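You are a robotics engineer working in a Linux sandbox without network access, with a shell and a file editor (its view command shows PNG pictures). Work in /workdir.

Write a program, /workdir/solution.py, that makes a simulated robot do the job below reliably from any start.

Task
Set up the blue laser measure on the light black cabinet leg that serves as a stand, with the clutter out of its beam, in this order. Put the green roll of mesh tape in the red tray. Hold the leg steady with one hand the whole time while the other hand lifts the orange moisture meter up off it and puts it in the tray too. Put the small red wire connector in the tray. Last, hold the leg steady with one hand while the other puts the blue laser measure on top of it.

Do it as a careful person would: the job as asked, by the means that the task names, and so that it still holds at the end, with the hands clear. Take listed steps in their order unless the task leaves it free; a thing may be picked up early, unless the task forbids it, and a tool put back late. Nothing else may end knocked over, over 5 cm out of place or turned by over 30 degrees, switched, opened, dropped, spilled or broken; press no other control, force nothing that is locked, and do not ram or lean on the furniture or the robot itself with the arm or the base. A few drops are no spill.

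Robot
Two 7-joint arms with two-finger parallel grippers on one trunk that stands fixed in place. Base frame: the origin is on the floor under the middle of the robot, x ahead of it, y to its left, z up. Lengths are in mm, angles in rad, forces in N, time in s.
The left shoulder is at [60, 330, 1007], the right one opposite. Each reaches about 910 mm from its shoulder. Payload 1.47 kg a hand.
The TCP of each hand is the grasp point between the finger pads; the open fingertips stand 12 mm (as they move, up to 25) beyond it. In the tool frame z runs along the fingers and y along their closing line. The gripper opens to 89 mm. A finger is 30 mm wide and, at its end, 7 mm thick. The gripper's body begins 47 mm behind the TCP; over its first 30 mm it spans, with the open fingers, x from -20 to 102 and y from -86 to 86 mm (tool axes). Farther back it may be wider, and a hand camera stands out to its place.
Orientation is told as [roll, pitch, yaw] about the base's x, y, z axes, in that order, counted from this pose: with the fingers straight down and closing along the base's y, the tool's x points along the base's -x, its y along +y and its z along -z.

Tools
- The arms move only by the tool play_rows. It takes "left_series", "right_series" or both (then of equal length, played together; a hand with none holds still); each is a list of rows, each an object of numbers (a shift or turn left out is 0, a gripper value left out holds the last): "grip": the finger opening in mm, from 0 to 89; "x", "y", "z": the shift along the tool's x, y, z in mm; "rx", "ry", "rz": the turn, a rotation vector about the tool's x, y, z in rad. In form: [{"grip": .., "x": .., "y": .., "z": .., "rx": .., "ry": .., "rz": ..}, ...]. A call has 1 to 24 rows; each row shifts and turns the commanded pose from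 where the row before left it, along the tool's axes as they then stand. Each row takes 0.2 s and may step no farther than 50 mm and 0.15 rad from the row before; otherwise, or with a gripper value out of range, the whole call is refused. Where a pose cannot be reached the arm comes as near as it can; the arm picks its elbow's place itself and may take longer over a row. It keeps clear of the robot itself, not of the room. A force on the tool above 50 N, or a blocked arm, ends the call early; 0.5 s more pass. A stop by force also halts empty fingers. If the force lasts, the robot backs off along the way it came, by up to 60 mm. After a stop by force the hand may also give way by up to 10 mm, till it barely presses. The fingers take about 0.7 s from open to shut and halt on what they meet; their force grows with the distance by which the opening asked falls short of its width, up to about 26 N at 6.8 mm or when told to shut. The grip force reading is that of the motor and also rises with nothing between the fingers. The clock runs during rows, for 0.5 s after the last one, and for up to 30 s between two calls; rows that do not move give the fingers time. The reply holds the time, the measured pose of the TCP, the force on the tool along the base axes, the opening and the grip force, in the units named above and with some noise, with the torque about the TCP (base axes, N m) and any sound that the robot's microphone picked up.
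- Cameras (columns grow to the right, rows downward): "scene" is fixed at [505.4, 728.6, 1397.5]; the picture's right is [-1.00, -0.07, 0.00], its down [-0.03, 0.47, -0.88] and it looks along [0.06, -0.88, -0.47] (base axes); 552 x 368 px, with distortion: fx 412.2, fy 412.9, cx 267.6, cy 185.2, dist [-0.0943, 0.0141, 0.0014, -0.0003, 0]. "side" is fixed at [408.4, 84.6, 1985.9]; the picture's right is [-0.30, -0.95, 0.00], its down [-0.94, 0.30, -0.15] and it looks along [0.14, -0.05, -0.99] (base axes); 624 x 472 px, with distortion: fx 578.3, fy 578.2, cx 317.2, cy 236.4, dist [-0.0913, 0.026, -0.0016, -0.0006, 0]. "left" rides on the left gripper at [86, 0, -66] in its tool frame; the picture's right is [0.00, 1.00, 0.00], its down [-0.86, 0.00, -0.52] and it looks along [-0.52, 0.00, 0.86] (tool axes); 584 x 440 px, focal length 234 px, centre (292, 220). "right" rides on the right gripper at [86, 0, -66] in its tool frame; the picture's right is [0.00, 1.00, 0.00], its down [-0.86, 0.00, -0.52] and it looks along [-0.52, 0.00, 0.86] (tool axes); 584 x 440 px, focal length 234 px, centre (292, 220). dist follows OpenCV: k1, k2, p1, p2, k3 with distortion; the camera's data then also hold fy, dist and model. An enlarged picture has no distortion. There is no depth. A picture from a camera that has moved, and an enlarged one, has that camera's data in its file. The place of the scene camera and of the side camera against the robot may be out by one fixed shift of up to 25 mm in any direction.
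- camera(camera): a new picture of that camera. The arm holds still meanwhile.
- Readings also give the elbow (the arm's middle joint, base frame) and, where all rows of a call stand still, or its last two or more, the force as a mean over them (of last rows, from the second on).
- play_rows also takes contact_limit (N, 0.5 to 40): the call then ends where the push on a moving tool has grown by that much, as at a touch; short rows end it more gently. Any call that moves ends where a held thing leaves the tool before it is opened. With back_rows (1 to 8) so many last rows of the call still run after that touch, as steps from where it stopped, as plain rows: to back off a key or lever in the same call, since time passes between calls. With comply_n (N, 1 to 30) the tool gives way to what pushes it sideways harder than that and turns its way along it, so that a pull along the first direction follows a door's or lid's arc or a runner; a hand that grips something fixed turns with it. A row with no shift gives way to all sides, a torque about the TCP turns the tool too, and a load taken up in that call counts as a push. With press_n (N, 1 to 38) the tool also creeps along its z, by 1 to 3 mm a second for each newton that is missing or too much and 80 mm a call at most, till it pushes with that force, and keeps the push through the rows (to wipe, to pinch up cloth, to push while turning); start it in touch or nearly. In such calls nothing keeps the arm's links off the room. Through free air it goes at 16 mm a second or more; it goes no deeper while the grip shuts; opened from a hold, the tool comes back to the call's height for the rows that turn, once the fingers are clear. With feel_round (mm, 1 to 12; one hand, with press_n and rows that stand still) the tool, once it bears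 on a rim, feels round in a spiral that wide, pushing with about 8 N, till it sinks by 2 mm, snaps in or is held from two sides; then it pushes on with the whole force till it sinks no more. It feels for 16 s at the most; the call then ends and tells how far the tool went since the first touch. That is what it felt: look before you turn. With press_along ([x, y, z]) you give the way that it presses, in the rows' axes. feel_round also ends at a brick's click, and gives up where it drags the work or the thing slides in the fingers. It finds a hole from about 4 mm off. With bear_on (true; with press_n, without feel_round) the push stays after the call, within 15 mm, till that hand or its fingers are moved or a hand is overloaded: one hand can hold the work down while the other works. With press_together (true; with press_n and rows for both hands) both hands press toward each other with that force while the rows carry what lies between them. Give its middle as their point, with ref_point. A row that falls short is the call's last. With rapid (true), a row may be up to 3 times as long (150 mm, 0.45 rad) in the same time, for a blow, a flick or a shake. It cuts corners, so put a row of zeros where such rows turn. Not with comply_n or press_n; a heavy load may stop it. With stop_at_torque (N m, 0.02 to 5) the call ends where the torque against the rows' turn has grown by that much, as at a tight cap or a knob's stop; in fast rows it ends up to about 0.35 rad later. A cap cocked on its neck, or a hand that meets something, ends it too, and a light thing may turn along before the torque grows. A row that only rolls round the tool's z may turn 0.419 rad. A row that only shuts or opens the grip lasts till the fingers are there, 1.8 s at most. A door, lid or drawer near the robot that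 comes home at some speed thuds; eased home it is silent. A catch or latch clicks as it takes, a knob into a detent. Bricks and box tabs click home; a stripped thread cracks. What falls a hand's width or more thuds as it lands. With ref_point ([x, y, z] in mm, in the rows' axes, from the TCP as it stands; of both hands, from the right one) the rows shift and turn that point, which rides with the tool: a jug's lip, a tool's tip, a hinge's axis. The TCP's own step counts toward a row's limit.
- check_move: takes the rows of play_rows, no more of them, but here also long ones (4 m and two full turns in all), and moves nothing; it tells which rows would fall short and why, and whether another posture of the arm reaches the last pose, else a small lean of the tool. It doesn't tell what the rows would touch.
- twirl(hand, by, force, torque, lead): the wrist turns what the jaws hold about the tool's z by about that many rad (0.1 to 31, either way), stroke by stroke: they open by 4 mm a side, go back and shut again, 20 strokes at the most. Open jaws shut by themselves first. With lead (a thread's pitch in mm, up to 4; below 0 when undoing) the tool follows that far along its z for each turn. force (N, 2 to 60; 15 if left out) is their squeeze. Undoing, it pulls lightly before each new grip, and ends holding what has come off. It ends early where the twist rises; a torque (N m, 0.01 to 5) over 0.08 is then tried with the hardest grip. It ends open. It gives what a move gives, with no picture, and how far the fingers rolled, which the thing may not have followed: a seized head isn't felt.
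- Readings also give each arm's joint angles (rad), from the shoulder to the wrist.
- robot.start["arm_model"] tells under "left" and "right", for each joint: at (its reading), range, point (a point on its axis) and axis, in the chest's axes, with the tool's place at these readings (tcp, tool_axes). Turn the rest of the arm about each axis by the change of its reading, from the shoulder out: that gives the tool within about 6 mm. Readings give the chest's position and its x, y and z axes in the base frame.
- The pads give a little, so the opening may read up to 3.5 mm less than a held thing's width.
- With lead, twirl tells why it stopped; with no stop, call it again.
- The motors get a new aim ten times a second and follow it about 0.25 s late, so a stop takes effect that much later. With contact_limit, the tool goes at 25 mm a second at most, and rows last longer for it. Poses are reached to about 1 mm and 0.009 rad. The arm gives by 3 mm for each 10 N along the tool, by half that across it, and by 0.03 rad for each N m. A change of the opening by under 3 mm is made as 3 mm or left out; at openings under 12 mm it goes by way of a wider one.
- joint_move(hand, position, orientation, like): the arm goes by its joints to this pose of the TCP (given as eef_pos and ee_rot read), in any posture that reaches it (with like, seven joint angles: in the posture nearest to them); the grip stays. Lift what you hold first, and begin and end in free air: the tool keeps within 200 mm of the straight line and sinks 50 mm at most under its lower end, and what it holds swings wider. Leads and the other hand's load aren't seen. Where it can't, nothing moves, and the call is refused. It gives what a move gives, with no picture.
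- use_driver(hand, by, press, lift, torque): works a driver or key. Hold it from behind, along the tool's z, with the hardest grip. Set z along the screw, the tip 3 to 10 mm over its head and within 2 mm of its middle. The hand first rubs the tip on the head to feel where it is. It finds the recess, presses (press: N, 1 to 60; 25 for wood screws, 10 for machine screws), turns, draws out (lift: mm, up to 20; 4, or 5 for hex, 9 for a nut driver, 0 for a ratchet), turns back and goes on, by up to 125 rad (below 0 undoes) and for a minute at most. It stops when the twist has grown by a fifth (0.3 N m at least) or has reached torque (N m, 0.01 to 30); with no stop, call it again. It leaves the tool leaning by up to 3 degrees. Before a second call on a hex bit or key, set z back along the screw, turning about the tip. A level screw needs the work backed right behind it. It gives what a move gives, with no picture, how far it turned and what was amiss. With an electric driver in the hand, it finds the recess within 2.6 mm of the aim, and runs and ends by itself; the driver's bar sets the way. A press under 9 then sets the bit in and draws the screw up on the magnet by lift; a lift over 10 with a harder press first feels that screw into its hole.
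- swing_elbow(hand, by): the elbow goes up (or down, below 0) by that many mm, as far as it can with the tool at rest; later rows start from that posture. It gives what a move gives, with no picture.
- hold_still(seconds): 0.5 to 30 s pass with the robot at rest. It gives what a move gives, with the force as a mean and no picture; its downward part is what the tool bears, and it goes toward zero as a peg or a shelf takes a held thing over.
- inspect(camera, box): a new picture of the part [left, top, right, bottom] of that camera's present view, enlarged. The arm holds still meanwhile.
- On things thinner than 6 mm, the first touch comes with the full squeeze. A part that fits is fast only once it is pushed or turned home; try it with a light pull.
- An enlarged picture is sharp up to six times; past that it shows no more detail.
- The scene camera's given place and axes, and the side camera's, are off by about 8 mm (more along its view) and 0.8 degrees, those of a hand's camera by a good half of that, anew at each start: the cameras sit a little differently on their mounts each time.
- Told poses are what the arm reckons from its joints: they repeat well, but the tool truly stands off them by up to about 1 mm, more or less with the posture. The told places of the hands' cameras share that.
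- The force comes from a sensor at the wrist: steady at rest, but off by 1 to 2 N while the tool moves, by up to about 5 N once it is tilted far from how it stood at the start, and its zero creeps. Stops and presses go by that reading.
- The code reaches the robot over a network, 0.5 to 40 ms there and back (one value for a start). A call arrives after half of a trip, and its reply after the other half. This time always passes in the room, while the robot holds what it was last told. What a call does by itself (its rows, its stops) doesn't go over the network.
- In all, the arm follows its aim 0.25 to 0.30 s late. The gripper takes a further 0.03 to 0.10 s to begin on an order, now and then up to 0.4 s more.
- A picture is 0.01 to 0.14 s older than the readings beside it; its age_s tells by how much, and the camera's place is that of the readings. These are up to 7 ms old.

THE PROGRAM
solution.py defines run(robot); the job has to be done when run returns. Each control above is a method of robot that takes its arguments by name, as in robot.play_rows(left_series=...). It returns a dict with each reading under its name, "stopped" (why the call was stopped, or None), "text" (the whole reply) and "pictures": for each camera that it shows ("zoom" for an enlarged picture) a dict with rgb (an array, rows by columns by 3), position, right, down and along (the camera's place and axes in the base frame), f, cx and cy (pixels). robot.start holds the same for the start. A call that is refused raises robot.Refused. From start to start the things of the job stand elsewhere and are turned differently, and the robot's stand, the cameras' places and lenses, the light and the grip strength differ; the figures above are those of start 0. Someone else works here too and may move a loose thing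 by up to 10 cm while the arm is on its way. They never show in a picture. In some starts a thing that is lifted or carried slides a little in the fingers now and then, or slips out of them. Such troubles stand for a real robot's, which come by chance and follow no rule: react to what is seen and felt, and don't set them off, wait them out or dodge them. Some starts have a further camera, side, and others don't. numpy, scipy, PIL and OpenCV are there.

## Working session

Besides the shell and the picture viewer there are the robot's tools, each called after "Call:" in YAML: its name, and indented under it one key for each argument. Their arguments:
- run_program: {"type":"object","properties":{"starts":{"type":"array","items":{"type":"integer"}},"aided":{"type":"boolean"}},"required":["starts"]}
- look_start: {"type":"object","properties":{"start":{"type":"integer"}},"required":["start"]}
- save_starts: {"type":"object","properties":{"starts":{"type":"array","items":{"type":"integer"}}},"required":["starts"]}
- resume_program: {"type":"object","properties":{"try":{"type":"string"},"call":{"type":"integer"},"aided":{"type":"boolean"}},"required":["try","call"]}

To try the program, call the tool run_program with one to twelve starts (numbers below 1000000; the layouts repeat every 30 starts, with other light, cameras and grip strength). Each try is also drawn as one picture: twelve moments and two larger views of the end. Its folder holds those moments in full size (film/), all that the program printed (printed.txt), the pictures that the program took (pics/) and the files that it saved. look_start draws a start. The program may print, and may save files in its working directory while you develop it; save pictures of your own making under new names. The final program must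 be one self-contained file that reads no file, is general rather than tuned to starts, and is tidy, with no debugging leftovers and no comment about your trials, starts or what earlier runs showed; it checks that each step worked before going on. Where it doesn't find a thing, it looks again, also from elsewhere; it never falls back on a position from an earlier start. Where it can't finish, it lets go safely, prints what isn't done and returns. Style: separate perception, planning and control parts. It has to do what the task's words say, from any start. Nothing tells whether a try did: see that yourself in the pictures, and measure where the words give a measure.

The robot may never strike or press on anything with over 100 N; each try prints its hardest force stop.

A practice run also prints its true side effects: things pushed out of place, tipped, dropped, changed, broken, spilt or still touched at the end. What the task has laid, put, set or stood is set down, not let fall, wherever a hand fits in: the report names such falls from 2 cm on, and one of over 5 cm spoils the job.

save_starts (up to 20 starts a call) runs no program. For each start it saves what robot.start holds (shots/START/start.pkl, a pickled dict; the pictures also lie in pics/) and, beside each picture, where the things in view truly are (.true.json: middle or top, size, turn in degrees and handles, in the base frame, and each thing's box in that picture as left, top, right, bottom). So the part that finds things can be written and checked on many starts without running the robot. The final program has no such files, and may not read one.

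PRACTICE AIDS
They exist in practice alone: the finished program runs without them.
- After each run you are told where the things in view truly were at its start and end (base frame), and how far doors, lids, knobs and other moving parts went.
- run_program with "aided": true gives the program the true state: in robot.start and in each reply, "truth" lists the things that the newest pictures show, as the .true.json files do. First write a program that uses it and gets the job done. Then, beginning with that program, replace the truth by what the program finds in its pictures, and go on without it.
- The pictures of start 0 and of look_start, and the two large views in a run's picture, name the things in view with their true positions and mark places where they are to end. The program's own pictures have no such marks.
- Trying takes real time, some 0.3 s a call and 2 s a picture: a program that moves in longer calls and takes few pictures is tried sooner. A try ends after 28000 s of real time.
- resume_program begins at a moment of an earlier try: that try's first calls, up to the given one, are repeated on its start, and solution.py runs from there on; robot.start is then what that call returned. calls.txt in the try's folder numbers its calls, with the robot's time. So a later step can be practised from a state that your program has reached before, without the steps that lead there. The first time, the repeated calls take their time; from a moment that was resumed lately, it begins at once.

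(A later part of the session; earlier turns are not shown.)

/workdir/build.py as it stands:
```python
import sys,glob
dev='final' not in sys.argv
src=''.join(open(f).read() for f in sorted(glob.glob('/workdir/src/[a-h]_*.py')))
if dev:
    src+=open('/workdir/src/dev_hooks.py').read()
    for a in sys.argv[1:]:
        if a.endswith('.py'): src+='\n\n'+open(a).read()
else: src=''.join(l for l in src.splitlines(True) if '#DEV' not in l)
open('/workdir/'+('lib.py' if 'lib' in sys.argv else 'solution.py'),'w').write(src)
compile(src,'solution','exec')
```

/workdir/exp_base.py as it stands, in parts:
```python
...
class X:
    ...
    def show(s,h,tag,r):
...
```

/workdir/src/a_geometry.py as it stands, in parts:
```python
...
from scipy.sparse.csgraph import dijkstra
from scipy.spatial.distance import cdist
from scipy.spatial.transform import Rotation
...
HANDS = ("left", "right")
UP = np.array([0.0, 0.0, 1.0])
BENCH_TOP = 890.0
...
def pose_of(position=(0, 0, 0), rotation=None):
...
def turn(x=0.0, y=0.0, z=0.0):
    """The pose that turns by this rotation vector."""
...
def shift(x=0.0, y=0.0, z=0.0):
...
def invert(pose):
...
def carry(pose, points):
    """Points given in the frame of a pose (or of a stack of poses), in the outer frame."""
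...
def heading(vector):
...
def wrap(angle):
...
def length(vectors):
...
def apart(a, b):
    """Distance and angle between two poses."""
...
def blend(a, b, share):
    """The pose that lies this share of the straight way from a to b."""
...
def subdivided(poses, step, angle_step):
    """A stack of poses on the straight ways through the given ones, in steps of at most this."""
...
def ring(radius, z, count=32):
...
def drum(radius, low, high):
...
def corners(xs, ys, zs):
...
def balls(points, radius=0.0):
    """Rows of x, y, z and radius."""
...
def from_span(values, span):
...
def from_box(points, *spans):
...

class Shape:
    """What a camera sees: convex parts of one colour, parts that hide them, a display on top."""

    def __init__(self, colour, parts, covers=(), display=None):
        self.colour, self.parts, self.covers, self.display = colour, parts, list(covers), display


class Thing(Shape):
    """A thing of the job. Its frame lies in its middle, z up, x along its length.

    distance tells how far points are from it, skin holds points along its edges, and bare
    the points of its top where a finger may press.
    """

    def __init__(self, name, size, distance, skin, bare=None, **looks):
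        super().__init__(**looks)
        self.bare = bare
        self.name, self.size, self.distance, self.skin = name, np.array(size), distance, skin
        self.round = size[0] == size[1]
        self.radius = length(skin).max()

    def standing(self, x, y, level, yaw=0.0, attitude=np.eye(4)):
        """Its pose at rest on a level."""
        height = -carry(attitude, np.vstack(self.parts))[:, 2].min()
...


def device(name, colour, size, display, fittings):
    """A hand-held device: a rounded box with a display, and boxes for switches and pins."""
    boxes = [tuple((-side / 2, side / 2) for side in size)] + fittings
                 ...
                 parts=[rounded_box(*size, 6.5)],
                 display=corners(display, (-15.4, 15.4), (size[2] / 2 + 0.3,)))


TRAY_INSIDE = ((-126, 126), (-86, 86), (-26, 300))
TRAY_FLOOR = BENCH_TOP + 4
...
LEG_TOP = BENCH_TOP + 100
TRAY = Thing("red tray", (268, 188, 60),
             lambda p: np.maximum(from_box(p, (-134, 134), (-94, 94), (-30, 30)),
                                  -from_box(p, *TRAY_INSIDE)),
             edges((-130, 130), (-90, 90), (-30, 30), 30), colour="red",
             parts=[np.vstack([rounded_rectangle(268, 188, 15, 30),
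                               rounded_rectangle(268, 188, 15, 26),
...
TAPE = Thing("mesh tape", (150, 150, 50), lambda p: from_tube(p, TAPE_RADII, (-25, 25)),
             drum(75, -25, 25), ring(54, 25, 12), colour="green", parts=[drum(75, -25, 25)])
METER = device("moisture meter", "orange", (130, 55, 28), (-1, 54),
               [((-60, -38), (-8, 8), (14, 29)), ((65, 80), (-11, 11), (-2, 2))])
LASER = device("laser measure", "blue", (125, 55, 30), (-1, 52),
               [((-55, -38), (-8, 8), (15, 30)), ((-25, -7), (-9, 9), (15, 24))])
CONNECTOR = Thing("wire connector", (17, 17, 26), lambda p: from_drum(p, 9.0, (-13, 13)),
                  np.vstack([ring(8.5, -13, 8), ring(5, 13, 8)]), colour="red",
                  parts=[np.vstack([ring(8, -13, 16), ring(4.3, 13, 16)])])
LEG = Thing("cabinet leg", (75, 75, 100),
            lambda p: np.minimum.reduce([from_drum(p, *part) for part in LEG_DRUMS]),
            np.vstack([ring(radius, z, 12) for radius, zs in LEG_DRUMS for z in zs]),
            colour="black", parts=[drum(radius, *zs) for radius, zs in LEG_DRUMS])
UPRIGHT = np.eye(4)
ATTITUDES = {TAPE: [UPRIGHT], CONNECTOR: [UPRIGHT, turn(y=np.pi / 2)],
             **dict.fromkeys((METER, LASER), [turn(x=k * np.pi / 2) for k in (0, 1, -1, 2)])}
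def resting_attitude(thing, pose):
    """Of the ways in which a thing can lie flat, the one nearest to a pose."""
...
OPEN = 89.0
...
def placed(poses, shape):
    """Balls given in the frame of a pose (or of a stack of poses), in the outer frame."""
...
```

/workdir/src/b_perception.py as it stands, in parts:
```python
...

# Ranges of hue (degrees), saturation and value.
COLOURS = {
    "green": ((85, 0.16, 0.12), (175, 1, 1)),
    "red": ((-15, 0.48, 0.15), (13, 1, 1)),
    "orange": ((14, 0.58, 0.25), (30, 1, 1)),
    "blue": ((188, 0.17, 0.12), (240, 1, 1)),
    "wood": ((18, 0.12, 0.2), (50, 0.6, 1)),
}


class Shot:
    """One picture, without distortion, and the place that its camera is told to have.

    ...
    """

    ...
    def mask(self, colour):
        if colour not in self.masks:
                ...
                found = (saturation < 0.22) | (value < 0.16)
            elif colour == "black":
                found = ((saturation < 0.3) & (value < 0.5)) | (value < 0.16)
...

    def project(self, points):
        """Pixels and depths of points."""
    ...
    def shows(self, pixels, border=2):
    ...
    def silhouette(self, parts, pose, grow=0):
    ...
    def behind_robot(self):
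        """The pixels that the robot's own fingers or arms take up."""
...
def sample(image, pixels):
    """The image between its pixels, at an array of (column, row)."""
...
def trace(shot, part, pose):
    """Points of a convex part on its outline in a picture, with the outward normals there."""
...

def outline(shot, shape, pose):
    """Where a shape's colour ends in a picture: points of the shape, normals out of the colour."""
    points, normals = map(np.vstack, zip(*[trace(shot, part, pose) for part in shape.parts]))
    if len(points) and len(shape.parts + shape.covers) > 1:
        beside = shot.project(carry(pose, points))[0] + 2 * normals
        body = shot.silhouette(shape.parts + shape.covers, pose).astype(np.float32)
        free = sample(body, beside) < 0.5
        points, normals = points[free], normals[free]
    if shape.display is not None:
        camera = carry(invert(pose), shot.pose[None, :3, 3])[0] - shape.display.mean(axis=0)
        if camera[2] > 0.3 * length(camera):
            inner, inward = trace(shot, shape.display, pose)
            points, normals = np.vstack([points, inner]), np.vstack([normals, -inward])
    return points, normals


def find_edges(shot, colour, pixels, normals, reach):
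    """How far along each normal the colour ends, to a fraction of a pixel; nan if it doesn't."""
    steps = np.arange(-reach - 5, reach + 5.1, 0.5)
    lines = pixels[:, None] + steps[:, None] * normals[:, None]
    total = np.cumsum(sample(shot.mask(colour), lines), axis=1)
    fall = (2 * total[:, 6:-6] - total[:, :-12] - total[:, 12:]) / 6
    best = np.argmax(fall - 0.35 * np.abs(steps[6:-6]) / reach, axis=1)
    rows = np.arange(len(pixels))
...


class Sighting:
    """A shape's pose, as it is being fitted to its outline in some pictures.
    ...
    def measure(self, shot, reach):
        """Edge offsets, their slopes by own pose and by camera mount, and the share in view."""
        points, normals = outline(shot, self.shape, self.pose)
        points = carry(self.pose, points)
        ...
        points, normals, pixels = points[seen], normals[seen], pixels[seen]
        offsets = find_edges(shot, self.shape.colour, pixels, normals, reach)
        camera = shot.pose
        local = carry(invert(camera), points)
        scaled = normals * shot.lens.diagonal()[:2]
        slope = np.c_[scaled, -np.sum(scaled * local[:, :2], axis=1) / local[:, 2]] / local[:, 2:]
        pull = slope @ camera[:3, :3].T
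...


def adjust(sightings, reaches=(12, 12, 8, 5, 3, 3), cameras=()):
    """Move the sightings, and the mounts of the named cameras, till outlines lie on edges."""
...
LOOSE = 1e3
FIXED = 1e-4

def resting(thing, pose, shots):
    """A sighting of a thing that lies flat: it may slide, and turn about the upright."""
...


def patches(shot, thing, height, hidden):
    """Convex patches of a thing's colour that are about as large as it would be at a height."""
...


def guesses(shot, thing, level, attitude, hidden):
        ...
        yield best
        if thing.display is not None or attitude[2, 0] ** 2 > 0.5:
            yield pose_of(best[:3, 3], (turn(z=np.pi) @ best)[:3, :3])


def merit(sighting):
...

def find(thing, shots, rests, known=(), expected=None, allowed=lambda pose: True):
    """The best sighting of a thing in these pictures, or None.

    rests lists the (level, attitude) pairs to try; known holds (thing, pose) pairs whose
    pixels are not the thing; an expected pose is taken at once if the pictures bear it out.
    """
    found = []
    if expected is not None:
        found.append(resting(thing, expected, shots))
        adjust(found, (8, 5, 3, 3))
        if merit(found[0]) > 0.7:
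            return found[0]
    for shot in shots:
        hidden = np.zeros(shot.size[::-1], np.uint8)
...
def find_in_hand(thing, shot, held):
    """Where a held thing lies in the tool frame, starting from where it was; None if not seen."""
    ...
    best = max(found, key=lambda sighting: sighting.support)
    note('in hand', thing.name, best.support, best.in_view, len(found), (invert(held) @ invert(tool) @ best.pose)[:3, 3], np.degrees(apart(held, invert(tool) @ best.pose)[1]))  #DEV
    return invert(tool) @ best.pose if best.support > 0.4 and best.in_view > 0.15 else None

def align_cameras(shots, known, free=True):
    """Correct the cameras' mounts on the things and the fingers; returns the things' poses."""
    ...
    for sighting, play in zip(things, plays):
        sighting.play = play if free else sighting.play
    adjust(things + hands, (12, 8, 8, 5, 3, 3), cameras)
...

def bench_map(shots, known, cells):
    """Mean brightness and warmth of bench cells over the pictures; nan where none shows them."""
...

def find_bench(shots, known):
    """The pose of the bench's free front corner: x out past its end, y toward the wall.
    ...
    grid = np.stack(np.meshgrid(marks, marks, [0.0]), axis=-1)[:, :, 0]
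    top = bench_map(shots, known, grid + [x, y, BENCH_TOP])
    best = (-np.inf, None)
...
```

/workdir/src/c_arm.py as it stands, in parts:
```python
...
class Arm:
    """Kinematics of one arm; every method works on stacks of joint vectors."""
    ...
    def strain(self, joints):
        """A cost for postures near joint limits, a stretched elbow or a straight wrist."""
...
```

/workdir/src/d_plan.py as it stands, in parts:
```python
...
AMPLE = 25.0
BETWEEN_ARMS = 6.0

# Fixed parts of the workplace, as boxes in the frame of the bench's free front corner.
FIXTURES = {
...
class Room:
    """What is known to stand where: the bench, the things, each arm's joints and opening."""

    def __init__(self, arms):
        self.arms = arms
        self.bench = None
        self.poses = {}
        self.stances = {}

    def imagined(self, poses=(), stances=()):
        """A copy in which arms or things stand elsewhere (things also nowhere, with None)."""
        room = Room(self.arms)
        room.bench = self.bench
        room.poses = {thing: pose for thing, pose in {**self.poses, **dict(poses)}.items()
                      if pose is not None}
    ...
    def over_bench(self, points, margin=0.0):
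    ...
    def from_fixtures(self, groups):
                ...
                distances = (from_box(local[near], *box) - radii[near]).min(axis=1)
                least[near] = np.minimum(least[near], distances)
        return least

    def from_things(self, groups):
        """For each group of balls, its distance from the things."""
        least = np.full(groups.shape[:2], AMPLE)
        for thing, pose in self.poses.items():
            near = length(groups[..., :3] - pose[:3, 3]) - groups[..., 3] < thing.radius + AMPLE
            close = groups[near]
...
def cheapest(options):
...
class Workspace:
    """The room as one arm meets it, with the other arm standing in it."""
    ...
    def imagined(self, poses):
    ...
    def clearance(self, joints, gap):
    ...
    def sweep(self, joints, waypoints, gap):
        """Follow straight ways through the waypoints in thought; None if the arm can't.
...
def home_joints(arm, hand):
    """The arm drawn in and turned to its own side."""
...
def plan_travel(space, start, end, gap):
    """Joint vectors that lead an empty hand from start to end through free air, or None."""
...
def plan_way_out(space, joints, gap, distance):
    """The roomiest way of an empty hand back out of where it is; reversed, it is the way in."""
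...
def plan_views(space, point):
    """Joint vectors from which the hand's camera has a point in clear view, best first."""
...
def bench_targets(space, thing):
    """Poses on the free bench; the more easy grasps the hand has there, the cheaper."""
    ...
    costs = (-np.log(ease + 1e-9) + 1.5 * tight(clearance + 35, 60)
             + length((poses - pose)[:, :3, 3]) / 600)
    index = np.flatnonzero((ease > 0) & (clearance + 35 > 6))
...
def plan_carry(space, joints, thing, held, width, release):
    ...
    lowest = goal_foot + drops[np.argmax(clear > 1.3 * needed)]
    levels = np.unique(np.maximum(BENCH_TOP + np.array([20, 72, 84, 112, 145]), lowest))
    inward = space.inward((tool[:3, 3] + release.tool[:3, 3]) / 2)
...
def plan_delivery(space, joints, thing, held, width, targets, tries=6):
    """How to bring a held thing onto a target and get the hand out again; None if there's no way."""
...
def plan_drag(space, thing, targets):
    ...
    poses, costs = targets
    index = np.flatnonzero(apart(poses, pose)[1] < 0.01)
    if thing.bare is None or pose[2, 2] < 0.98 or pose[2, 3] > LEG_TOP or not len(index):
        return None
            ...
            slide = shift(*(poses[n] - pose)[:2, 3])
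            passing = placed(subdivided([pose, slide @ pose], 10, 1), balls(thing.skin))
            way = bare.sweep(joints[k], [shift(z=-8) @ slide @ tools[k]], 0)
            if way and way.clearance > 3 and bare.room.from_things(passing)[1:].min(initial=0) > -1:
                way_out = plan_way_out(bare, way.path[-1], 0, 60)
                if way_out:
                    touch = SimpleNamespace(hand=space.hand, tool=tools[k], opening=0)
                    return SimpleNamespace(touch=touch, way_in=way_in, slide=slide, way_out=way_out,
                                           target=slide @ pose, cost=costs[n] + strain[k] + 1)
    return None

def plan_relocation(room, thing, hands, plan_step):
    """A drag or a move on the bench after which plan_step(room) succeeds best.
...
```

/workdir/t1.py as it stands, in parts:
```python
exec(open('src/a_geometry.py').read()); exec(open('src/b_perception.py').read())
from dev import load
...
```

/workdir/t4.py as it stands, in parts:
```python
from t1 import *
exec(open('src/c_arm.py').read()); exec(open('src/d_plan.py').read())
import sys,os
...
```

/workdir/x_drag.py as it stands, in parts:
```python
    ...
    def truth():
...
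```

```bash
cd /workdir && export OMP_NUM_THREADS=1 && cat > ed.py <<'EOF'
class F:
    def __init__(s,p): s.p='/workdir/src/'+p; s.s=open(s.p).read()
    def sub(s,a,b):
        assert a in s.s, a[:70]
        s.s=s.s.replace(a,b); return s
    def rep(s,a,b,new):
        i=s.s.index(a); j=s.s.index(b,i) if b else len(s.s)
        s.s=s.s[:i]+new+s.s[j:]; return s
    def add(s,t): s.s+=t; return s
    def save(s): open(s.p,'w').write(s.s)
EOF
python - <<'EOF'
from ed import F
f=F('d_plan.py')
f.sub("+ length((poses - pose)[:, :3, 3]) / 600)","+ length((poses - pose)[:, :3, 3]) / 170)")
f.sub("    index = np.flatnonzero(apart(poses, pose)[1] < 0.01)\n","    distances, angles = apart(poses, pose)\n    index = np.flatnonzero((angles < 0.01) & (distances > 10) & (distances < 300))\n")
f.sub('''            passing = placed(subdivided([pose, slide @ pose], 10, 1), balls(thing.skin))
            way = bare.sweep(joints[k], [shift(z=-8) @ slide @ tools[k]], 0)
            if way and way.clearance > 3 and bare.room.from_things(passing)[1:].min(initial=0) > -1:
                way_out = plan_way_out(bare, way.path[-1], 0, 60)
                if way_out:
                    touch = SimpleNamespace(hand=space.hand, tool=tools[k], opening=0)
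                    return SimpleNamespace(touch=touch, way_in=way_in, slide=slide, way_out=way_out,
                                           target=slide @ pose, cost=costs[n] + strain[k] + 1)
''','''            passing = bare.room.from_things(
                placed(subdivided([pose, slide @ pose], 8, 1), balls(thing.skin)))
            if passing.min() < min(passing[0] - 1, 12 if thing is not TAPE else 6):
                continue
            way = bare.sweep(joints[k], [shift(z=-8) @ slide @ tools[k]], 0)
            way_out = way and way.clearance > 3 and plan_way_out(bare, way.path[-1], 0, 60)
            if way_out:
                touch = SimpleNamespace(hand=space.hand, tool=tools[k], opening=0)
                return SimpleNamespace(touch=touch, way_in=way_in, slide=slide, way_out=way_out,
                                       target=slide @ pose, cost=costs[n] + strain[k] + 1)
''')
f.sub('''    """What is known to stand where: the bench, the things, each arm's joints and opening."""''','''    """What is known to stand where: bench, things, flat clutter, arms' joints and openings."""''')
f.sub("        self.bench = None\n","        self.bench = None\n        self.clutter = None\n")
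f.sub("        room.bench = self.bench\n","        room.bench, room.clutter = self.bench, self.clutter\n")
f.sub('''                least[near] = np.minimum(least[near], distances)
        return least.min(axis=1)
''','''                least[near] = np.minimum(least[near], distances)
        above = groups[..., 2] - groups[..., 3] - BENCH_TOP - CLUTTER_HEIGHT
        low = above < AMPLE
        if self.clutter is not None and low.any():
            beside = self.clutter.query(groups[low][:, :2], distance_upper_bound=100)[0]
            least[low] = np.minimum(least[low], np.maximum(beside - 3 - groups[low][:, 3], above[low]))
        return least.min(axis=1)
''')
f.sub("BETWEEN_ARMS = 6.0\n","BETWEEN_ARMS = 6.0\nCLUTTER_HEIGHT = 10.0\n")
f.sub("np.array([20, 72, 84, 112, 145])","np.array([22, 74, 86, 114, 145]) + 8 * (thing is TAPE)")
f.save()

f=F('a_geometry.py')
f.sub("from scipy.spatial.distance","from scipy.spatial import cKDTree\nfrom scipy.spatial.distance")
f.rep("class Shape:","class Thing(",'''class Shape:
    """What a camera sees: convex parts of one colour, and parts that hide them.

    mark is a flat outline on the top, where the colour ends too: a display or a hole.
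    plain picks the points of the parts' outline that have the colour.
    """

    def __init__(self, colour, parts, covers=(), mark=None, plain=None):
        self.colour, self.parts, self.covers = colour, parts, list(covers)
        self.mark, self.plain = mark, plain


''')
f.sub("display=corners(display, (-15.4, 15.4), (size[2] / 2 + 0.3,)))","mark=corners(display, (-15.4, 15.4), (size[2] / 2 + 0.3,)),\n                 plain=lambda p: (from_span(p[:, 0], (-48, -2)) > 0) | (np.abs(p[:, 1]) < 18))")
f.sub("with a display, and boxes for switches and pins","with a display, dark grips, switches and pins")
f.sub('colour="green", parts=[drum(75, -25, 25)])','colour="green",\n             parts=[drum(74.6, -25, 25)], mark=ring(34.3, 25))')
f.save()

f=F('b_perception.py')
f.rep("# Ranges of hue","class Shot:",'''# Ranges of hue (degrees), saturation and value.
COLOURS = {
    "green": ((85, 0.16, 0.12), (175, 1, 1)),
    "red": ((-15, 0.48, 0.15), (13, 1, 1)),
    "orange": ((14, 0.58, 0.25), (30, 1, 1)),
    "blue": ((188, 0.17, 0.12), (240, 1, 1)),
    "wood": ((16, 0.12, 0.2), (50, 0.7, 1)),
}


''')
f.sub('''            elif colour == "black":''','''            elif colour == "light green":
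                green = self.mask("green") > 0
                found = green & (value > 0.68 * np.percentile(np.r_[value[green], 0], 80))
            elif colour == "black":''')
f.rep("def outline(","def find_edges(",'''def outline(shot, shape, pose):
    """Where a shape's colour ends in a picture.

    Gives points of the shape, the normals out of the colour, and which points are the mark's.
    """
    points, normals = map(np.vstack, zip(*[trace(shot, part, pose) for part in shape.parts]))
    if len(points) and len(shape.parts + shape.covers) > 1:
        beside = shot.project(carry(pose, points))[0] + 2 * normals
        body = shot.silhouette(shape.parts + shape.covers, pose).astype(np.float32)
        free = sample(body, beside) < 0.5
        points, normals = points[free], normals[free]
    if shape.plain is not None:
        points, normals = points[shape.plain(points)], normals[shape.plain(points)]
    count = len(points)
    if shape.mark is not None:
        camera = carry(invert(pose), shot.pose[None, :3, 3])[0] - shape.mark.mean(axis=0)
        if camera[2] > 0.3 * length(camera):
            inner, inward = trace(shot, shape.mark, pose)
            points, normals = np.vstack([points, inner]), np.vstack([normals, -inward])
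    return points, normals, np.arange(len(points)) >= count


''')
f.sub("points, normals = outline(shot, self.shape, self.pose)","points, normals, marked = outline(shot, self.shape, self.pose)")
f.sub('''        offsets = find_edges(shot, self.shape.colour, pixels, normals, reach)
''','''        offsets = find_edges(shot, self.shape.colour, pixels, normals, reach)
        if self.shape is TAPE and marked[seen].any():
            rim = marked[seen]
            offsets[rim] = find_edges(shot, "light green", pixels[rim], normals[rim], reach)
''')
f.sub("if thing.display is not None or attitude","if not thing.round and thing is not TRAY or attitude")
f.rep("def resting(","def patches(",'''def resting(thing, pose, shots, play=LOOSE):
    """A sighting of a thing that lies still: it may slide, and turn about the upright."""
    spins = not (thing.round and abs(pose[2, 2]) > 0.9)
    spin = min(1.0, play / thing.radius) if spins else FIXED
    return Sighting(thing, pose, shots, (play, play, FIXED, FIXED, FIXED, spin))


def refit(thing, pose, shots):
    """A sighting of a thing near the pose where it is expected."""
    sighting = resting(thing, pose, shots, play=3.0)
    adjust([sighting], (6, 4, 3) if thing is CONNECTOR else (9, 5, 3, 3))
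    return sighting


''')
f.sub('''def find(thing, shots, rests, known=(), expected=None, allowed=lambda pose: True):''','''def find(thing, shots, rests, known=(), allowed=lambda pose: True):''')
f.sub('''    pixels are not the thing; an expected pose is taken at once if the pictures bear it out.
''','''    pixels are not the thing.
''')
f.sub('''    if expected is not None:
        found.append(resting(thing, expected, shots))
        adjust(found, (8, 5, 3, 3))
        if merit(found[0]) > 0.7:
            return found[0]
''','')
f.sub("def align_cameras(shots, known, free=True):","def align_cameras(shots, known):").sub("play if free else sighting.play","play")
f.add('''

def find_clutter(shots, known, bench):
    """The places of the bench that unknown things cover, as a search tree; None if it is bare."""
    grid = np.stack(np.meshgrid(np.arange(-900, -40, 4.0), np.arange(24, 560, 4.0), [0.0]), axis=-1)
    cells = carry(bench, grid[:, :, 0])

    def covered(shot, pixels):
        other_colour = (shot.mask("wood") == 0) & (shot.hsv[..., 2] < 0.8)
        return sample(other_colour.astype(np.float32), pixels)[..., None]

    found = np.nan_to_num(bench_map(shots, known, cells, covered)[..., 0]) > 0.55
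    for thing, pose in known:
        found &= thing.distance(carry(invert(pose), cells + 5 * UP)) > 20
    _, labels, stats, _ = cv2.connectedComponentsWithStats(found.astype(np.uint8))
    found &= stats[labels, cv2.CC_STAT_AREA] > 45
    return cKDTree(cells[found][:, :2]) if found.any() else None
''')
f.rep("def bench_map(","def find_bench(",'''def bench_map(shots, known, cells, looks):
    """The mean of looks(shot, pixels) over the pictures for bench cells; nan where unseen."""
    total = weights = 0.0
    for shot in shots:
        pixels, depth = shot.project(cells)
        hidden = shot.behind_robot() + sum(shot.silhouette(t.parts, p, grow=3) for t, p in known)
        seen = shot.shows(pixels) & (depth > 50) & (sample(hidden, pixels) < 0.5)
        weight = (seen * (shot.lens[0, 0] / np.maximum(depth, 200)) ** 2)[..., None]
        total, weights = total + weight * looks(shot, pixels), weights + weight
    return (total / np.where(weights > 0, weights, np.nan)).astype(np.float32)


def brightness_and_warmth(shot, pixels):
    red, _, blue = np.moveaxis(np.log(sample(shot.rgb, pixels) + 0.04), -1, 0)
    return np.stack([red, red - blue], axis=-1)


''')
f.sub("bench_map(shots, known, grid + [x, y, BENCH_TOP])","bench_map(shots, known, grid + [x, y, BENCH_TOP], brightness_and_warmth)")
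f.save()
EOF
cat > src/e_control.py <<'EOF'


# ======================================================================================
# Control
# ======================================================================================

FINGERS_DOWN = np.diag([-1.0, 1.0, -1.0])


class Driver:
    """The robot's controls in terms of poses, and its latest readings.

    Each move gives the reason why it stopped early, or None.
    """

    def __init__(self, robot):
        self.robot = robot
        self.readings = dict(robot.start)

    def tool(self, hand):
        spin = Rotation.from_euler("xyz", self.readings[hand + "_ee_rot"]).as_matrix()
        return pose_of(self.readings[hand + "_eef_pos"], spin @ FINGERS_DOWN)

    def joints(self, hand):
        return np.array(self.readings[hand + "_joint angles"], float)

    def gap(self, hand):
        return float(np.clip(self.readings[hand + "_finger_gap"], 0, OPEN))

    def picture(self, camera):
        return self.robot.camera(camera=camera)["pictures"][camera]

    def command(self, control, **arguments):
        reply = getattr(self.robot, control)(**arguments)
        self.readings.update(reply)
        trace_call(self, control, arguments, reply)  #DEV
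        return reply["stopped"]

    def pass_through(self, hand, poses, **options):
        """Take the tool through these poses, one row each."""
        rows = []
        for start, end in zip([self.tool(hand)] + list(poses), poses):
            step = invert(start) @ end
            values = np.r_[step[:3, 3], Rotation.from_matrix(step[:3, :3]).as_rotvec()]
            rows.append(dict(zip(("x", "y", "z", "rx", "ry", "rz"), values.tolist())))
        for first in range(0, len(rows), 24):
            series = {hand + "_series": rows[first:first + 24]}
            stopped = self.command("play_rows", **series, **options)
            if stopped:
                return stopped
        return None

    def glide(self, hand, goal, step=30.0, **options):
        """Move the tool straight to a pose; long steps start and end gently."""
        start = self.tool(hand)
        distance, angle = apart(start, goal)
        if distance < 0.7 and angle < 0.006:
            return None
        count = int(np.ceil(max(distance / step, angle / min(0.13, step / 200))))
        shares = np.r_[0.3, 0.7, np.ones(count - 1), 0.7, 0.3] if step > 8 else np.ones(count)
        poses = [blend(start, goal, share) for share in np.cumsum(shares) / shares.sum()]
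        return self.pass_through(hand, poses, **options)

    def swing(self, hand, arm, joints):
        """Move an arm by its joints, or along the same way by rows where that is refused."""
        tool = arm.tool(joints)
        angles = Rotation.from_matrix(tool[:3, :3] @ FINGERS_DOWN).as_euler("xyz")
        try:
            return self.command("joint_move", hand=hand, position=tool[:3, 3].tolist(),
                                orientation=angles.tolist(), like=joints.tolist())
        except self.robot.Refused as refusal:  #DEV
            note('REFUSED', refusal)  #DEV
            way = list(arm.tool(np.linspace(self.joints(hand), joints, 12)[1:]))  #DEV
            return self.pass_through(hand, subdivided([self.tool(hand)] + way, 35, 0.13)[1:])  #DEV
        except self.robot.Refused:
            way = list(arm.tool(np.linspace(self.joints(hand), joints, 12)[1:]))
            return self.pass_through(hand, subdivided([self.tool(hand)] + way, 35, 0.13)[1:])

    def grip(self, hand, *gaps):
        """Take the fingers through these openings."""
        rows = [{"grip": float(np.clip(gap, 0, OPEN))} for gap in gaps]
        return self.command("play_rows", **{hand + "_series": rows})

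    def set_gap(self, hand, gap):
        if abs(self.gap(hand) - gap) > 2.5:
            self.grip(hand, gap)

    def squeeze(self, hand, width):
        """Close on something of about this width, slowly where the pads meet it."""
        self.grip(hand, *np.arange(min(self.gap(hand) - 3, width + 15), width - 7, -3), 0)
        return self.gap(hand)

    def let_go(self, hand, opening):
        """Open the fingers, slowly at first."""
        gap = self.gap(hand)
        self.grip(hand, *np.arange(gap + 1, min(opening - 3, gap + 14), 3), opening)

    def drag(self, hand, slide, force):
        """Shift the tool over the bench while it presses down."""
        tool = self.tool(hand)
        poses = subdivided([tool, slide @ tool], 7, 1)[1:]
        return self.pass_through(hand, poses, press_n=force,
                                 press_along=(-UP @ tool[:3, :3]).tolist())
EOF
cat > src/f_task.py <<'EOF'


# ======================================================================================
# The task
# ======================================================================================

class Setback(Exception):
    """Things are not as planned; the step starts again from a fresh look."""


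class Unfinished(Exception):
    """A step can't be done."""


class Lookout:
    """Keeps the model of the room in step with what the cameras show."""

    def __init__(self, driver):
        start = driver.readings
        chest = pose_of(start["chest position"], np.array(start["chest axes"]).T)
        self.driver = driver
        self.room = Room({hand: Arm(start["arm_model"][hand], chest) for hand in HANDS})
        self.mounts = {camera: np.zeros(6) for camera in start["pictures"]}
        self.fixed_cameras = [camera for camera in start["pictures"] if camera not in HANDS]
        self.load = None

    def now(self):
        """The room with the arms where they stand."""
        for hand in HANDS:
            self.room.stances[hand] = self.driver.joints(hand), self.driver.gap(hand)
        return self.room

    def shoot(self, camera, picture=None):
        room, load = self.now(), self.load
        things = dict(room.poses)
        if load:
            things[load.thing] = self.driver.tool(load.hand) @ load.held
        bodies = np.vstack([room.body(hand) for hand in HANDS if hand != camera])
        gap = self.driver.gap(camera) if camera in HANDS else None
        picture = picture or self.driver.picture(camera)
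        shot = Shot(camera, picture, self.mounts, gap, bodies, things)
        keep_shot(self, shot, picture)  #DEV
        return shot

    def shoot_fixed(self):
        return [self.shoot(camera) for camera in self.fixed_cameras]

    def first_look(self, shots):
        """Place the large things roughly, each from the picture that shows it best."""
        for thing in (TRAY, METER, TAPE, LASER):
            rests = [(LEG_TOP if thing is METER else BENCH_TOP, UPRIGHT)]
            found = list(filter(None, (find(thing, [shot], rests) for shot in shots)))
            if found and thing not in self.room.poses:
                best = max(found, key=lambda one: merit(one) + 0.3 * (one.shots[0].camera != "scene"))
                self.room.poses[thing] = best.pose

    def align(self, shots):
        """Correct the cameras' mounts, and with them the places of the things and the bench."""
        room = self.room
        for sighting in align_cameras(shots, room.poses.items()):
            room.poses[sighting.shape] = sighting.pose
        bench = find_bench(shots, room.poses.items())
        room.bench = room.bench if bench is None else bench
        note('bench', room.bench[:2, 3], np.degrees(heading(room.bench[:, 0])), {c: m * [1, 1, 1, 57.3, 57.3, 57.3] for c, m in self.mounts.items()})  #DEV

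    def over_tray(self, pose):
        tray = self.room.poses.get(TRAY)
        return tray is not None and from_box((invert(tray) @ pose)[:3, 3], *TRAY_INSIDE) < 0

    def settled(self, sighting):
        """The sighting of a thing at the level of what bears it."""
        thing, pose = sighting.shape, sighting.pose
        if thing is not TRAY and self.over_tray(pose) and pose[2, 3] < LEG_TOP:
            lowest = carry(pose, np.vstack(thing.parts))[:, 2].min()
            sighting = resting(thing, shift(z=max(0, TRAY_FLOOR - lowest)) @ pose, sighting.shots)
            adjust([sighting], (5, 3, 3))
        return sighting

    def spot(self, thing, shots):
        """Look for a thing all over these pictures; tells whether it was found."""
        room = self.room
        rests = [(BENCH_TOP, attitude) for attitude in ATTITUDES.get(thing, [UPRIGHT])]
        rests += [(LEG_TOP, UPRIGHT)] * (thing in (METER, LASER))
        known = [pair for pair in room.poses.items()
                 if thing is CONNECTOR and pair[0] in (TRAY, LASER, METER)]

        def allowed(pose):
            off_leg = length((pose - room.poses.get(LEG, pose))[:2, 3]) > 60
            return room.over_bench(pose[None, :3, 3], -15)[0] and not (pose[2, 3] > LEG_TOP and off_leg)

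        found = find(thing, shots, rests, known, allowed)
        note_sight(self, 'spot', thing, shots, found)  #DEV
        if found is not None:
            room.poses[thing] = self.settled(found).pose
        return found is not None

    def observe(self, shots):
        """Check the things against these pictures; gives those that are seen, and those missed."""
        room = self.room
        seen, missed = set(), set()
        for thing, pose in list(room.poses.items()):
            if thing is CONNECTOR and self.over_tray(pose):
                continue
            sighting = refit(thing, pose, shots)
            if sighting.in_view < 0.15:
                continue
            note_sight(self, 'fit', thing, shots, sighting)  #DEV
            if sighting.support > 0.36:
                seen.add(thing)
                if shots[0].camera in HANDS and sighting.in_view > 0.3 and sighting.support > 0.5:
                    room.poses[thing] = sighting.pose
            elif sighting.in_view > 0.4:
                (seen if self.spot(thing, shots) else missed).add(thing)
        return seen, missed

    def weigh_up_load(self, shot):
        """Measure how the held thing lies in the hand."""
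        load = self.load
        held = None if load.thing is CONNECTOR else find_in_hand(load.thing, shot, load.held)
        if held is not None:
            load.held = held
            shot.things[load.thing] = shot.tool @ held


def displacement(thing, before, after):
    """How far the parts of a thing have moved, leaving out the turn of a round one."""
    distance, angle = apart(before, after)
    if thing.round:
        angle = length(after[:3, 2] - before[:3, 2])
    return distance + angle * thing.radius


class Hands:
    """The moves of the hands, each checked as it goes."""

    def __init__(self, driver, lookout):
        self.driver, self.lookout, self.room = driver, lookout, lookout.room
        self.hold = None
        self.trails = {hand: [] for hand in HANDS}

    def space(self, hand):
        return Workspace(self.lookout.now(), hand)

    def free(self):
        return [hand for hand in HANDS if not (self.hold and self.hold.hand == hand)]

    def travel(self, hand, joints):
        """Move an empty hand through free air; tells whether there was a way."""
        driver = self.driver
        if np.abs(driver.joints(hand) - joints).max() < 0.04:
            return True
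        stops = plan_travel(self.space(hand), driver.joints(hand), joints, driver.gap(hand))
        note('no way') if stops is None else None  #DEV
        for stop in stops or ():
            stopped = driver.swing(hand, self.room.arms[hand], stop)
            if stopped:
                raise Setback(f"the {hand} arm was stopped: {stopped}")
        return stops is not None

    def park(self, *hands):
        for hand in hands:
            if self.travel(hand, home_joints(self.room.arms[hand], hand)):
                self.driver.set_gap(hand, OPEN)

    def view(self, hand, point, unlike=()):
        """Bring a hand's camera to a view of a point; gives its azimuth, or None."""
        views = [view for view in plan_views(self.space(hand), point)
                 if all(abs(wrap(view.azimuth - azimuth)) > 0.9 for azimuth in unlike)]
        for view in views[:4]:
            if self.travel(hand, view.joints):
                self.driver.set_gap(hand, OPEN)
                return view.azimuth
        return None

    def follow(self, hand, waypoints, **options):
        for waypoint in waypoints:
            stopped = self.driver.glide(hand, waypoint, **options)
            distance, angle = apart(self.driver.tool(hand), waypoint)
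            if stopped or distance > 6 or angle > 0.06:
                raise Setback(f"the {hand} hand was stopped: {stopped or 'it fell short'}")

    def back_out(self, hand):
        """Take an empty hand out from among the things."""
        driver = self.driver
        way = plan_way_out(self.space(hand), driver.joints(hand), driver.gap(hand), 80)
        trail, self.trails[hand] = self.trails[hand], []
        for waypoint in way.waypoints if way else trail[::-1] or [shift(z=35) @ driver.tool(hand)]:
            driver.glide(hand, waypoint, step=12)

    def watch(self, hand, thing, planned):
        """Check by the hand's camera that all stands as planned; gives the thing's small shift."""
        seen, missed = self.lookout.observe([self.lookout.shoot(hand)])
        if thing in missed:
            del self.room.poses[thing]
            raise Setback(f"the {thing.name} is not where it was")
        for one, pose in planned.items():
            if displacement(one, pose, self.room.poses[one]) > (8 if one is thing else 14):
                raise Setback(f"the {one.name} has moved")
        now = self.room.poses[thing]
        return shift(*(now - planned[thing])[:3, 3]) if thing.round else now @ invert(planned[thing])

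    def approach(self, grasp, way_in, thing, planned):
        """Bring the fingers to a thing, following it with the camera on the way."""
        hand, driver = grasp.hand, self.driver
        driver.set_gap(hand, grasp.opening)
        if not self.travel(hand, way_in.path[-1]):
            raise Setback(f"there is no way to the {thing.name}")
        way = way_in.waypoints[-2::-1] or [blend(way_in.waypoints[0], grasp.tool, 0.5)]
        for waypoint in way + [grasp.tool]:
            moved = self.watch(hand, thing, planned)
            self.trails[hand].append(driver.tool(hand))
            self.follow(hand, [moved @ waypoint], step=8, contact_limit=5)
        moved = self.watch(hand, thing, planned)
        if apart(moved @ grasp.tool, driver.tool(hand))[0] > 2:
            self.follow(hand, [moved @ grasp.tool], step=3, contact_limit=5)
        return moved

    def take_hold(self, hold, planned):
        self.approach(hold, hold.way_in, LEG, planned)
        gap = self.driver.squeeze(hold.hand, hold.width)
        if abs(gap - hold.width) > 9:
            self.driver.let_go(hold.hand, hold.opening)
            raise Setback("the fingers missed the leg")
        self.hold, self.trails[hold.hand] = hold, self.trails[hold.hand][-2:]

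    def release_hold(self):
        hold, self.hold = self.hold, None
        if hold:
            self.driver.let_go(hold.hand, hold.opening)
            self.back_out(hold.hand)
            self.lookout.observe([self.lookout.shoot(hold.hand)])
            self.park(hold.hand)

    def pick(self, plan, thing, planned):
        grasp, hand = plan.grasp, plan.grasp.hand
        self.approach(grasp, plan.way_in, thing, planned)
        gap = self.driver.squeeze(hand, grasp.width)
        note('gripped', thing.name, gap, grasp.width)  #DEV
        if not -8 < gap - grasp.width < 7:
            self.driver.let_go(hand, grasp.opening)
            raise Setback(f"the fingers missed the {thing.name}")
        self.lookout.load = SimpleNamespace(hand=hand, thing=thing, held=grasp.held, width=gap,
                                            opening=grasp.opening, origin=self.room.poses.pop(thing))
        self.trails[hand] = []
        off = self.driver.tool(hand) @ invert(grasp.tool)
        self.convey([off @ waypoint for waypoint in plan.lift.waypoints], step=5)

    def convey(self, waypoints, **options):
        """Move the loaded hand, and check that the load is still in it."""
        try:
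            self.follow(self.lookout.load.hand, waypoints, **options)
        finally:
            self.check_grip()

    def check_grip(self):
        load = self.lookout.load
        if self.driver.gap(load.hand) < 0.6 * load.width:
            pose = self.driver.tool(load.hand) @ load.held
            pose[2, 3] = BENCH_TOP + load.thing.size[2] / 2
            self.lookout.load, self.room.poses[load.thing] = None, pose
            raise Setback(f"the {load.thing.name} slipped out of the fingers")

    def look_past_load(self):
        shot = self.lookout.shoot(self.lookout.load.hand)
        self.lookout.weigh_up_load(shot)
        self.lookout.observe([shot])

    def bring_over(self, targets):
        """Carry the load to just over a target, as often as it takes; gives the delivery."""
        load, driver = self.lookout.load, self.driver
        hand, thing = load.hand, load.thing
        self.look_past_load()
        for _ in range(4):
            held, planned = load.held, dict(self.room.poses)
            attitude = resting_attitude(thing, driver.tool(hand) @ held)
            delivery = plan_delivery(self.space(hand), driver.joints(hand), thing, held, load.width,
                                     targets(self.room, thing, attitude))
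            if delivery is None:
                break
            note('delivery', delivery.cost, 'short', delivery.short, 'cl', delivery.carry.clearance, delivery.target[:3, 3])  #DEV
            self.convey(delivery.carry.waypoints[:-1])
            self.look_past_load()
            if displacement(thing, held, load.held) < 7 and all(
                    displacement(one, pose, self.room.poses[one]) < 4 for one, pose in planned.items()):
                delivery.tool = delivery.tool @ held @ invert(load.held)
                return delivery
        raise Setback(f"there is no way to set the {thing.name} down")

    def deliver(self, targets):
        """Set the load down on a target by touch, let go and back out."""
        load, driver = self.lookout.load, self.driver
        hand, thing = load.hand, load.thing
        delivery = self.bring_over(targets)
        down = delivery.tool
        over = shift(z=driver.tool(hand)[2, 3] - down[2, 3]) @ down
        self.convey([over], step=8)
        touched = (driver.glide(hand, shift(z=6) @ down, step=5, contact_limit=3.5)
                   or driver.glide(hand, shift(z=0 if delivery.short else -5) @ down, step=1.5,
                                   contact_limit=2.5))
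        self.check_grip()
        note('set down', bool(touched), (driver.tool(hand) - down)[:3, 3])  #DEV
        if driver.tool(hand)[2, 3] - down[2, 3] > 12:
            self.convey([over], step=8)
            raise Setback(f"the {thing.name} met something on the way down")
        driver.let_go(hand, delivery.opening)
        self.lookout.load, self.room.poses[thing] = None, delivery.target
        off = shift(*(driver.tool(hand) - delivery.way_out.tools[0])[:3, 3])
        self.follow(hand, [off @ waypoint for waypoint in delivery.way_out.waypoints], step=12)

    def drag(self, plan, thing, planned):
        """Slide a thing over the bench with the fingertips on its top."""
        hand, driver = plan.touch.hand, self.driver
        moved = self.approach(plan.touch, plan.way_in, thing, planned)
        if not driver.glide(hand, shift(z=-14) @ moved @ plan.touch.tool, step=1.5, contact_limit=3):
            raise Setback(f"the fingertips missed the {thing.name}")
        start = driver.tool(hand)
        driver.drag(hand, plan.slide, force=4)
        self.trails[hand] = []
        self.room.poses[thing] = shift(*(driver.tool(hand) - start)[:2, 3]) @ self.room.poses[thing]
        driver.glide(hand, shift(z=9) @ driver.tool(hand), step=4)
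        self.back_out(hand)


STEPS = (SimpleNamespace(thing=TAPE, goal=TRAY, steadied=False),
         SimpleNamespace(thing=METER, goal=TRAY, steadied=True),
         SimpleNamespace(thing=CONNECTOR, goal=TRAY, steadied=False),
         SimpleNamespace(thing=LASER, goal=LEG, steadied=True))


def described(step):
    return f"put the {step.thing.name} {'in' if step.goal is TRAY else 'on'} the {step.goal.name}"


class Job:
    """The steps of the job, and what is done when one goes wrong."""

    ATTEMPTS = 9
    FAIR_COST = 6.5

    def __init__(self, robot):
        self.driver = Driver(robot)
        self.lookout = Lookout(self.driver)
        self.hands = Hands(self.driver, self.lookout)
        self.room = self.lookout.room
        self.done = []

    def survey(self):
        """Find the bench and the things, and correct the cameras' mounts."""
        room, lookout, hands = self.room, self.lookout, self.hands
        shots = [lookout.shoot(*pair) for pair in self.driver.readings["pictures"].items()]
        lookout.first_look(shots)
        lookout.align(shots)
        if METER in room.poses:
            room.poses[LEG] = LEG.standing(*room.poses[METER][:2, 3], BENCH_TOP)
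        middle = carry(room.bench, np.array([[-270.0, 190, 30]]))[0]
        hands.park(*HANDS)
        shots = lookout.shoot_fixed()
        for hand in HANDS:
            azimuths = []
            for _ in range(2):
                azimuth = hands.view(hand, middle, azimuths)
                if azimuth is not None:
                    azimuths.append(azimuth)
                    shots.append(lookout.shoot(hand))
            hands.park(hand)
        lookout.first_look(shots)
        lookout.align(shots)
        close = [shot for shot in shots if shot.camera in HANDS]
        lookout.observe(close)
        for thing in (LEG, CONNECTOR):
            if thing not in room.poses:
                lookout.spot(thing, close) or lookout.spot(thing, shots)
        room.clutter = find_clutter(shots, room.poses.items(), room.bench)
        note_clutter(room)  #DEV

    def search(self, thing):
        """Find a thing with a hand's camera, from one place after another."""
        room, lookout, hands = self.room, self.lookout, self.hands
        spots = [room.poses.pop(thing)[:3, 3]] * 2 if thing in room.poses else []
        if not spots and lookout.spot(thing, lookout.shoot_fixed()):
            spots = [room.poses[thing][:3, 3]] * 2
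        spots += list(carry(room.bench, corners((-380, -620, -150), (170, 400), (0,))))
        azimuths = []
        for spot in spots:
            for hand in sorted(hands.free(), key=lambda h: length(spot - room.arms[h].shoulder)):
                hands.park(*set(hands.free()) - {hand})
                azimuth = hands.view(hand, spot, azimuths[-1:])
                if azimuth is not None:
                    azimuths.append(azimuth)
                    shot = lookout.shoot(hand)
                    if lookout.spot(thing, [shot]):
                        lookout.observe([shot])
                        return
                    break
        room.poses.pop(thing, None)
        raise Unfinished(f"the {thing.name} can't be found")

    def is_in_place(self, step):
        pose, goal = self.room.poses.get(step.thing), self.room.poses[step.goal]
        if pose is None:
            return False
        if step.goal is LEG:
            return length((pose - goal)[:2, 3]) < 14 and pose[2, 3] > LEG_TOP and pose[2, 2] > 0.98
        local = carry(invert(goal) @ pose, step.thing.skin)
        return from_box(local, *TRAY_INSIDE).max() < 8 and local[:, 2].min() < -18

    def targets(self, step):
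        """The function that gives the places for the step's thing."""
        if step.goal is LEG:
            return leg_targets
        return functools.partial(tray_targets, ends=self.tape_ends)

    def plan_step(self, step, room):
        thing = step.thing
        targets = self.targets(step)(room, thing, resting_attitude(thing, room.poses[thing]))
        planner = plan_steadied if step.steadied and not self.hands.hold else plan_alone
        return cheapest(planner(Workspace(room, hand), thing, targets) for hand in self.hands.free())

    def choose_tape_end(self):
        """Give the tape the end of the tray that suits it and the meter best."""
        room, costs = self.lookout.now(), {}
        for end in (-1, 1):
            self.tape_ends = (end,)
            after = room.imagined({TAPE: room.poses[TRAY] @ shift(45 * end, 0, -1)})
            plans = self.plan_step(STEPS[0], room), self.plan_step(STEPS[1], after)
            costs[end] = sum(plan.cost if plan else 15 for plan in plans)
        self.tape_ends = (min(costs, key=costs.get),)
        note('tape end', costs)  #DEV

    def attempt(self, step):
        """Do a step, or bring its thing to a better place for it; tells whether it's done."""
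        lookout, hands, thing = self.lookout, self.hands, step.thing
        hands.park(*hands.free())
        room, planned = lookout.now(), dict(self.room.poses)
        plan = self.plan_step(step, room)
        note_plan(plan)  #DEV
        if plan is None and hands.hold:
            hands.release_hold()
            return False
        if (plan is None or plan.cost > self.FAIR_COST) and planned[thing][2, 3] < LEG_TOP:
            detour = plan_relocation(room, thing, hands.free(), functools.partial(self.plan_step, step))
            note_plan(detour)  #DEV
            if detour and (plan is None or detour.cost < plan.cost + 2):
                if hasattr(detour, "touch"):
                    hands.drag(detour, thing, planned)
                else:
                    hands.pick(detour, thing, planned)
                    hands.deliver(lambda *_: detour.targets)
                self.search(thing)
                return False
        if plan is None:
            raise Unfinished(f"the hands can't get at the {thing.name}")
        if plan.hold:
            hands.take_hold(plan.hold, planned)
        hands.pick(plan, thing, planned)
        hands.deliver(self.targets(step))
        if thing is not CONNECTOR and thing not in lookout.observe([lookout.shoot(plan.grasp.hand)])[0]:
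            self.search(thing)
        hands.park(plan.grasp.hand)
        if self.is_in_place(step):
            hands.release_hold()
        return self.is_in_place(step)

    def recover(self):
        """Set down what a hand holds, and take the working hands out from among the things."""
        hands, load = self.hands, self.lookout.load
        if load:
            hands.deliver(lambda room, thing, attitude: bench_targets(
                Workspace(room.imagined({thing: load.origin}), load.hand), thing))
        for hand in hands.free():
            if hands.space(hand).clearance(self.driver.joints(hand)[None], self.driver.gap(hand)) < 12:
                hands.back_out(hand)

    def accomplish(self, step):
        unsure = False
        for _ in range(self.ATTEMPTS):
            try:
                if unsure:
                    self.recover()
                    self.search(step.thing)
                unsure = False
                self.hands.park(*self.hands.free())
                _, missed = self.lookout.observe(self.lookout.shoot_fixed())
                for thing in (step.goal, step.thing) + (LEG,) * step.steadied:
                    if thing in missed or thing not in self.room.poses:
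                        self.search(thing)
                if self.attempt(step):
                    return
            except Setback as setback:
                print(f"Trying again to {described(step)}: {setback}")
                note('SETBACK', setback)  #DEV
                unsure = True
        raise Unfinished("it went wrong too often")

    def do(self):
        self.survey()
        self.choose_tape_end()
        for step in STEPS:
            note('=====', step.thing.name)  #DEV
            self.accomplish(step)
            self.done.append(step)


def run(robot):
    start_trace(robot)  #DEV
    job = Job(robot)
    try:
        job.do()
    except (Setback, Unfinished, robot.Refused) as reason:
        print("Stopping:", reason)
    for step in STEPS:
        if step not in job.done:
            print("Not done:", described(step))
EOF
cat > src/dev_hooks.py <<'EOF'


import pickle, time, re
np.set_printoptions(precision=1, suppress=True, linewidth=220)
DEV = SimpleNamespace(n=0, shots=0, file=None, truth={}, t0=time.time(), clock=0, robot=None)
TRUE = {TRAY: 'punch list tray', TAPE: 'mesh tape', METER: 'moisture meter', LASER: 'laser measure', CONNECTOR: 'wire connector', LEG: 'cabinet leg'}
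def note(*a):
    if DEV.file:
        print('%5.1f|%4.0f' % (DEV.clock, time.process_time()), *[('%.2f' % x if isinstance(x, (float, np.floating)) else x) for x in a], file=DEV.file, flush=True)
def start_trace(robot):
    DEV.file = open('trace.txt', 'w')
    pickle.dump({k: robot.start[k] for k in ('arm_model', 'chest position', 'chest axes')}, open('robot.pkl', 'wb'))
    def picture(self, camera):
        reply = self.robot.camera(camera=camera); DEV.raw = reply.get('truth')
        return reply['pictures'][camera]
    Driver.picture = picture; DEV.raw = robot.start.get('truth')
def true_pose(thing):
    raw = DEV.raw
    if isinstance(raw, dict): raw = raw.get('things')
    for t in raw or ():
        if t['name'] == TRUE[thing] and 'centre' in t:
            return shift(*t['centre']) @ turn(z=np.radians(t['yaw'])) @ shift(-7.5 if thing is METER else 0)
def trace_call(driver, control, arguments, reply):
    DEV.n += 1; DEV.clock = reply['clock']
    h = arguments.get('hand') or ('left' if 'left_series' in arguments else 'right')
    rows = arguments.get(h + '_series', [])
    extra = [l for l in reply['text'].split('\n') if l.strip() and not l.startswith(('left_', 'right_', 'chest', 'clock')) and 'joints allow a turn' not in l and not l.startswith('stopped')]
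    dq = ' dq %.2f' % np.abs(driver.joints(h) - arguments['like']).max() if 'like' in arguments else ''
    note('  >', h[0], control[:5], len(rows), driver.tool(h)[:3, 3], 'F', np.array(reply[h + '_wrist_force']), 'g', driver.gap(h), dq, (reply['stopped'] or '')[:110], ' '.join(extra)[:260])
def dump_room(room):
    return dict(bench=room.bench, poses={k.name: v for k, v in room.poses.items()}, stances=dict(room.stances), clutter=None if room.clutter is None else room.clutter.data)
def keep_shot(job, shot, picture):
    DEV.shots += 1; shot.number = DEV.shots; DEV.room = job.room
    shot.truth = {k: true_pose(k) for k in TRUE}
    pickle.dump(dict(camera=shot.camera, picture=picture, mounts=dict(job.mounts), gap=shot.gap, bodies=shot.bodies, things={k.name: v for k, v in shot.things.items()}, truth={k.name: v for k, v in shot.truth.items()}, load=job.load and job.load.thing.name, room=dump_room(job.room)), open('s%03d.pkl' % DEV.shots, 'wb'))
def off_truth(shot, thing, pose):
    t = shot.truth[thing]
    return '' if t is None else 'err %s' % (pose - t)[:3, 3]
def note_sight(job, what, thing, shots, found):
    old = job.room.poses.get(thing)
    note('     ', what, thing.name.split()[-1], ','.join(s.camera[0] + str(s.number) for s in shots), *(('none',) if found is None else (found.pose[:3, 3], '%.0f' % np.degrees(heading(found.pose[:, 0])), 'up %.0f' % found.pose[2, 2], 'sup', found.support, 'view', found.in_view, 'moved', '-' if old is None else apart(old, found.pose)[0], off_truth(shots[-1], thing, found.pose))))
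def note_clutter(room):
    if room.clutter is not None:
        p = carry(invert(room.bench), np.c_[room.clutter.data, np.zeros(room.clutter.n)])
        note('clutter', len(p), p.min(0)[:2], p.max(0)[:2])
def note_plan(p):
    DEV.plans = getattr(DEV, 'plans', 0) + 1
    pickle.dump(dump_room(DEV.room), open('p%02d.pkl' % DEV.plans, 'wb'))
    if not p: return note('PLAN', DEV.plans, 'none')
    if hasattr(p, 'touch'): return note('PLAN', DEV.plans, 'drag', p.touch.hand, p.slide[:2, 3], p.cost)
    g = p.grasp; d = p.delivery
    note('PLAN', DEV.plans, '%s %.1f(g%.1f t%.0f x%.0f o%d|d%.1f sh%d cl%.0f)' % (g.hand[0], p.cost, g.cost, np.degrees(np.arccos(-g.tool[2, 2])), length(g.held[:3, 3]), g.opening - g.width, d.cost, d.short, d.carry.clearance), p.hold and 'hold %.1f spare %.0f slope %.0f' % (p.hold.cost, p.spare, np.degrees(np.arcsin(-p.hold.tool[2, 2]))))
EOF
python - <<'EOF'
from ed import F
f=F('b_perception.py')
f.sub("np.degrees(apart(held, invert(tool) @ best.pose)[1]))  #DEV","np.degrees(Rotation.from_matrix((invert(tool) @ best.pose @ invert(held))[:3, :3]).as_rotvec()), 's%d' % shot.number, off_truth(shot, thing, best.pose))  #DEV").save()
EOF
python build.py
```

```text
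(no output)
```

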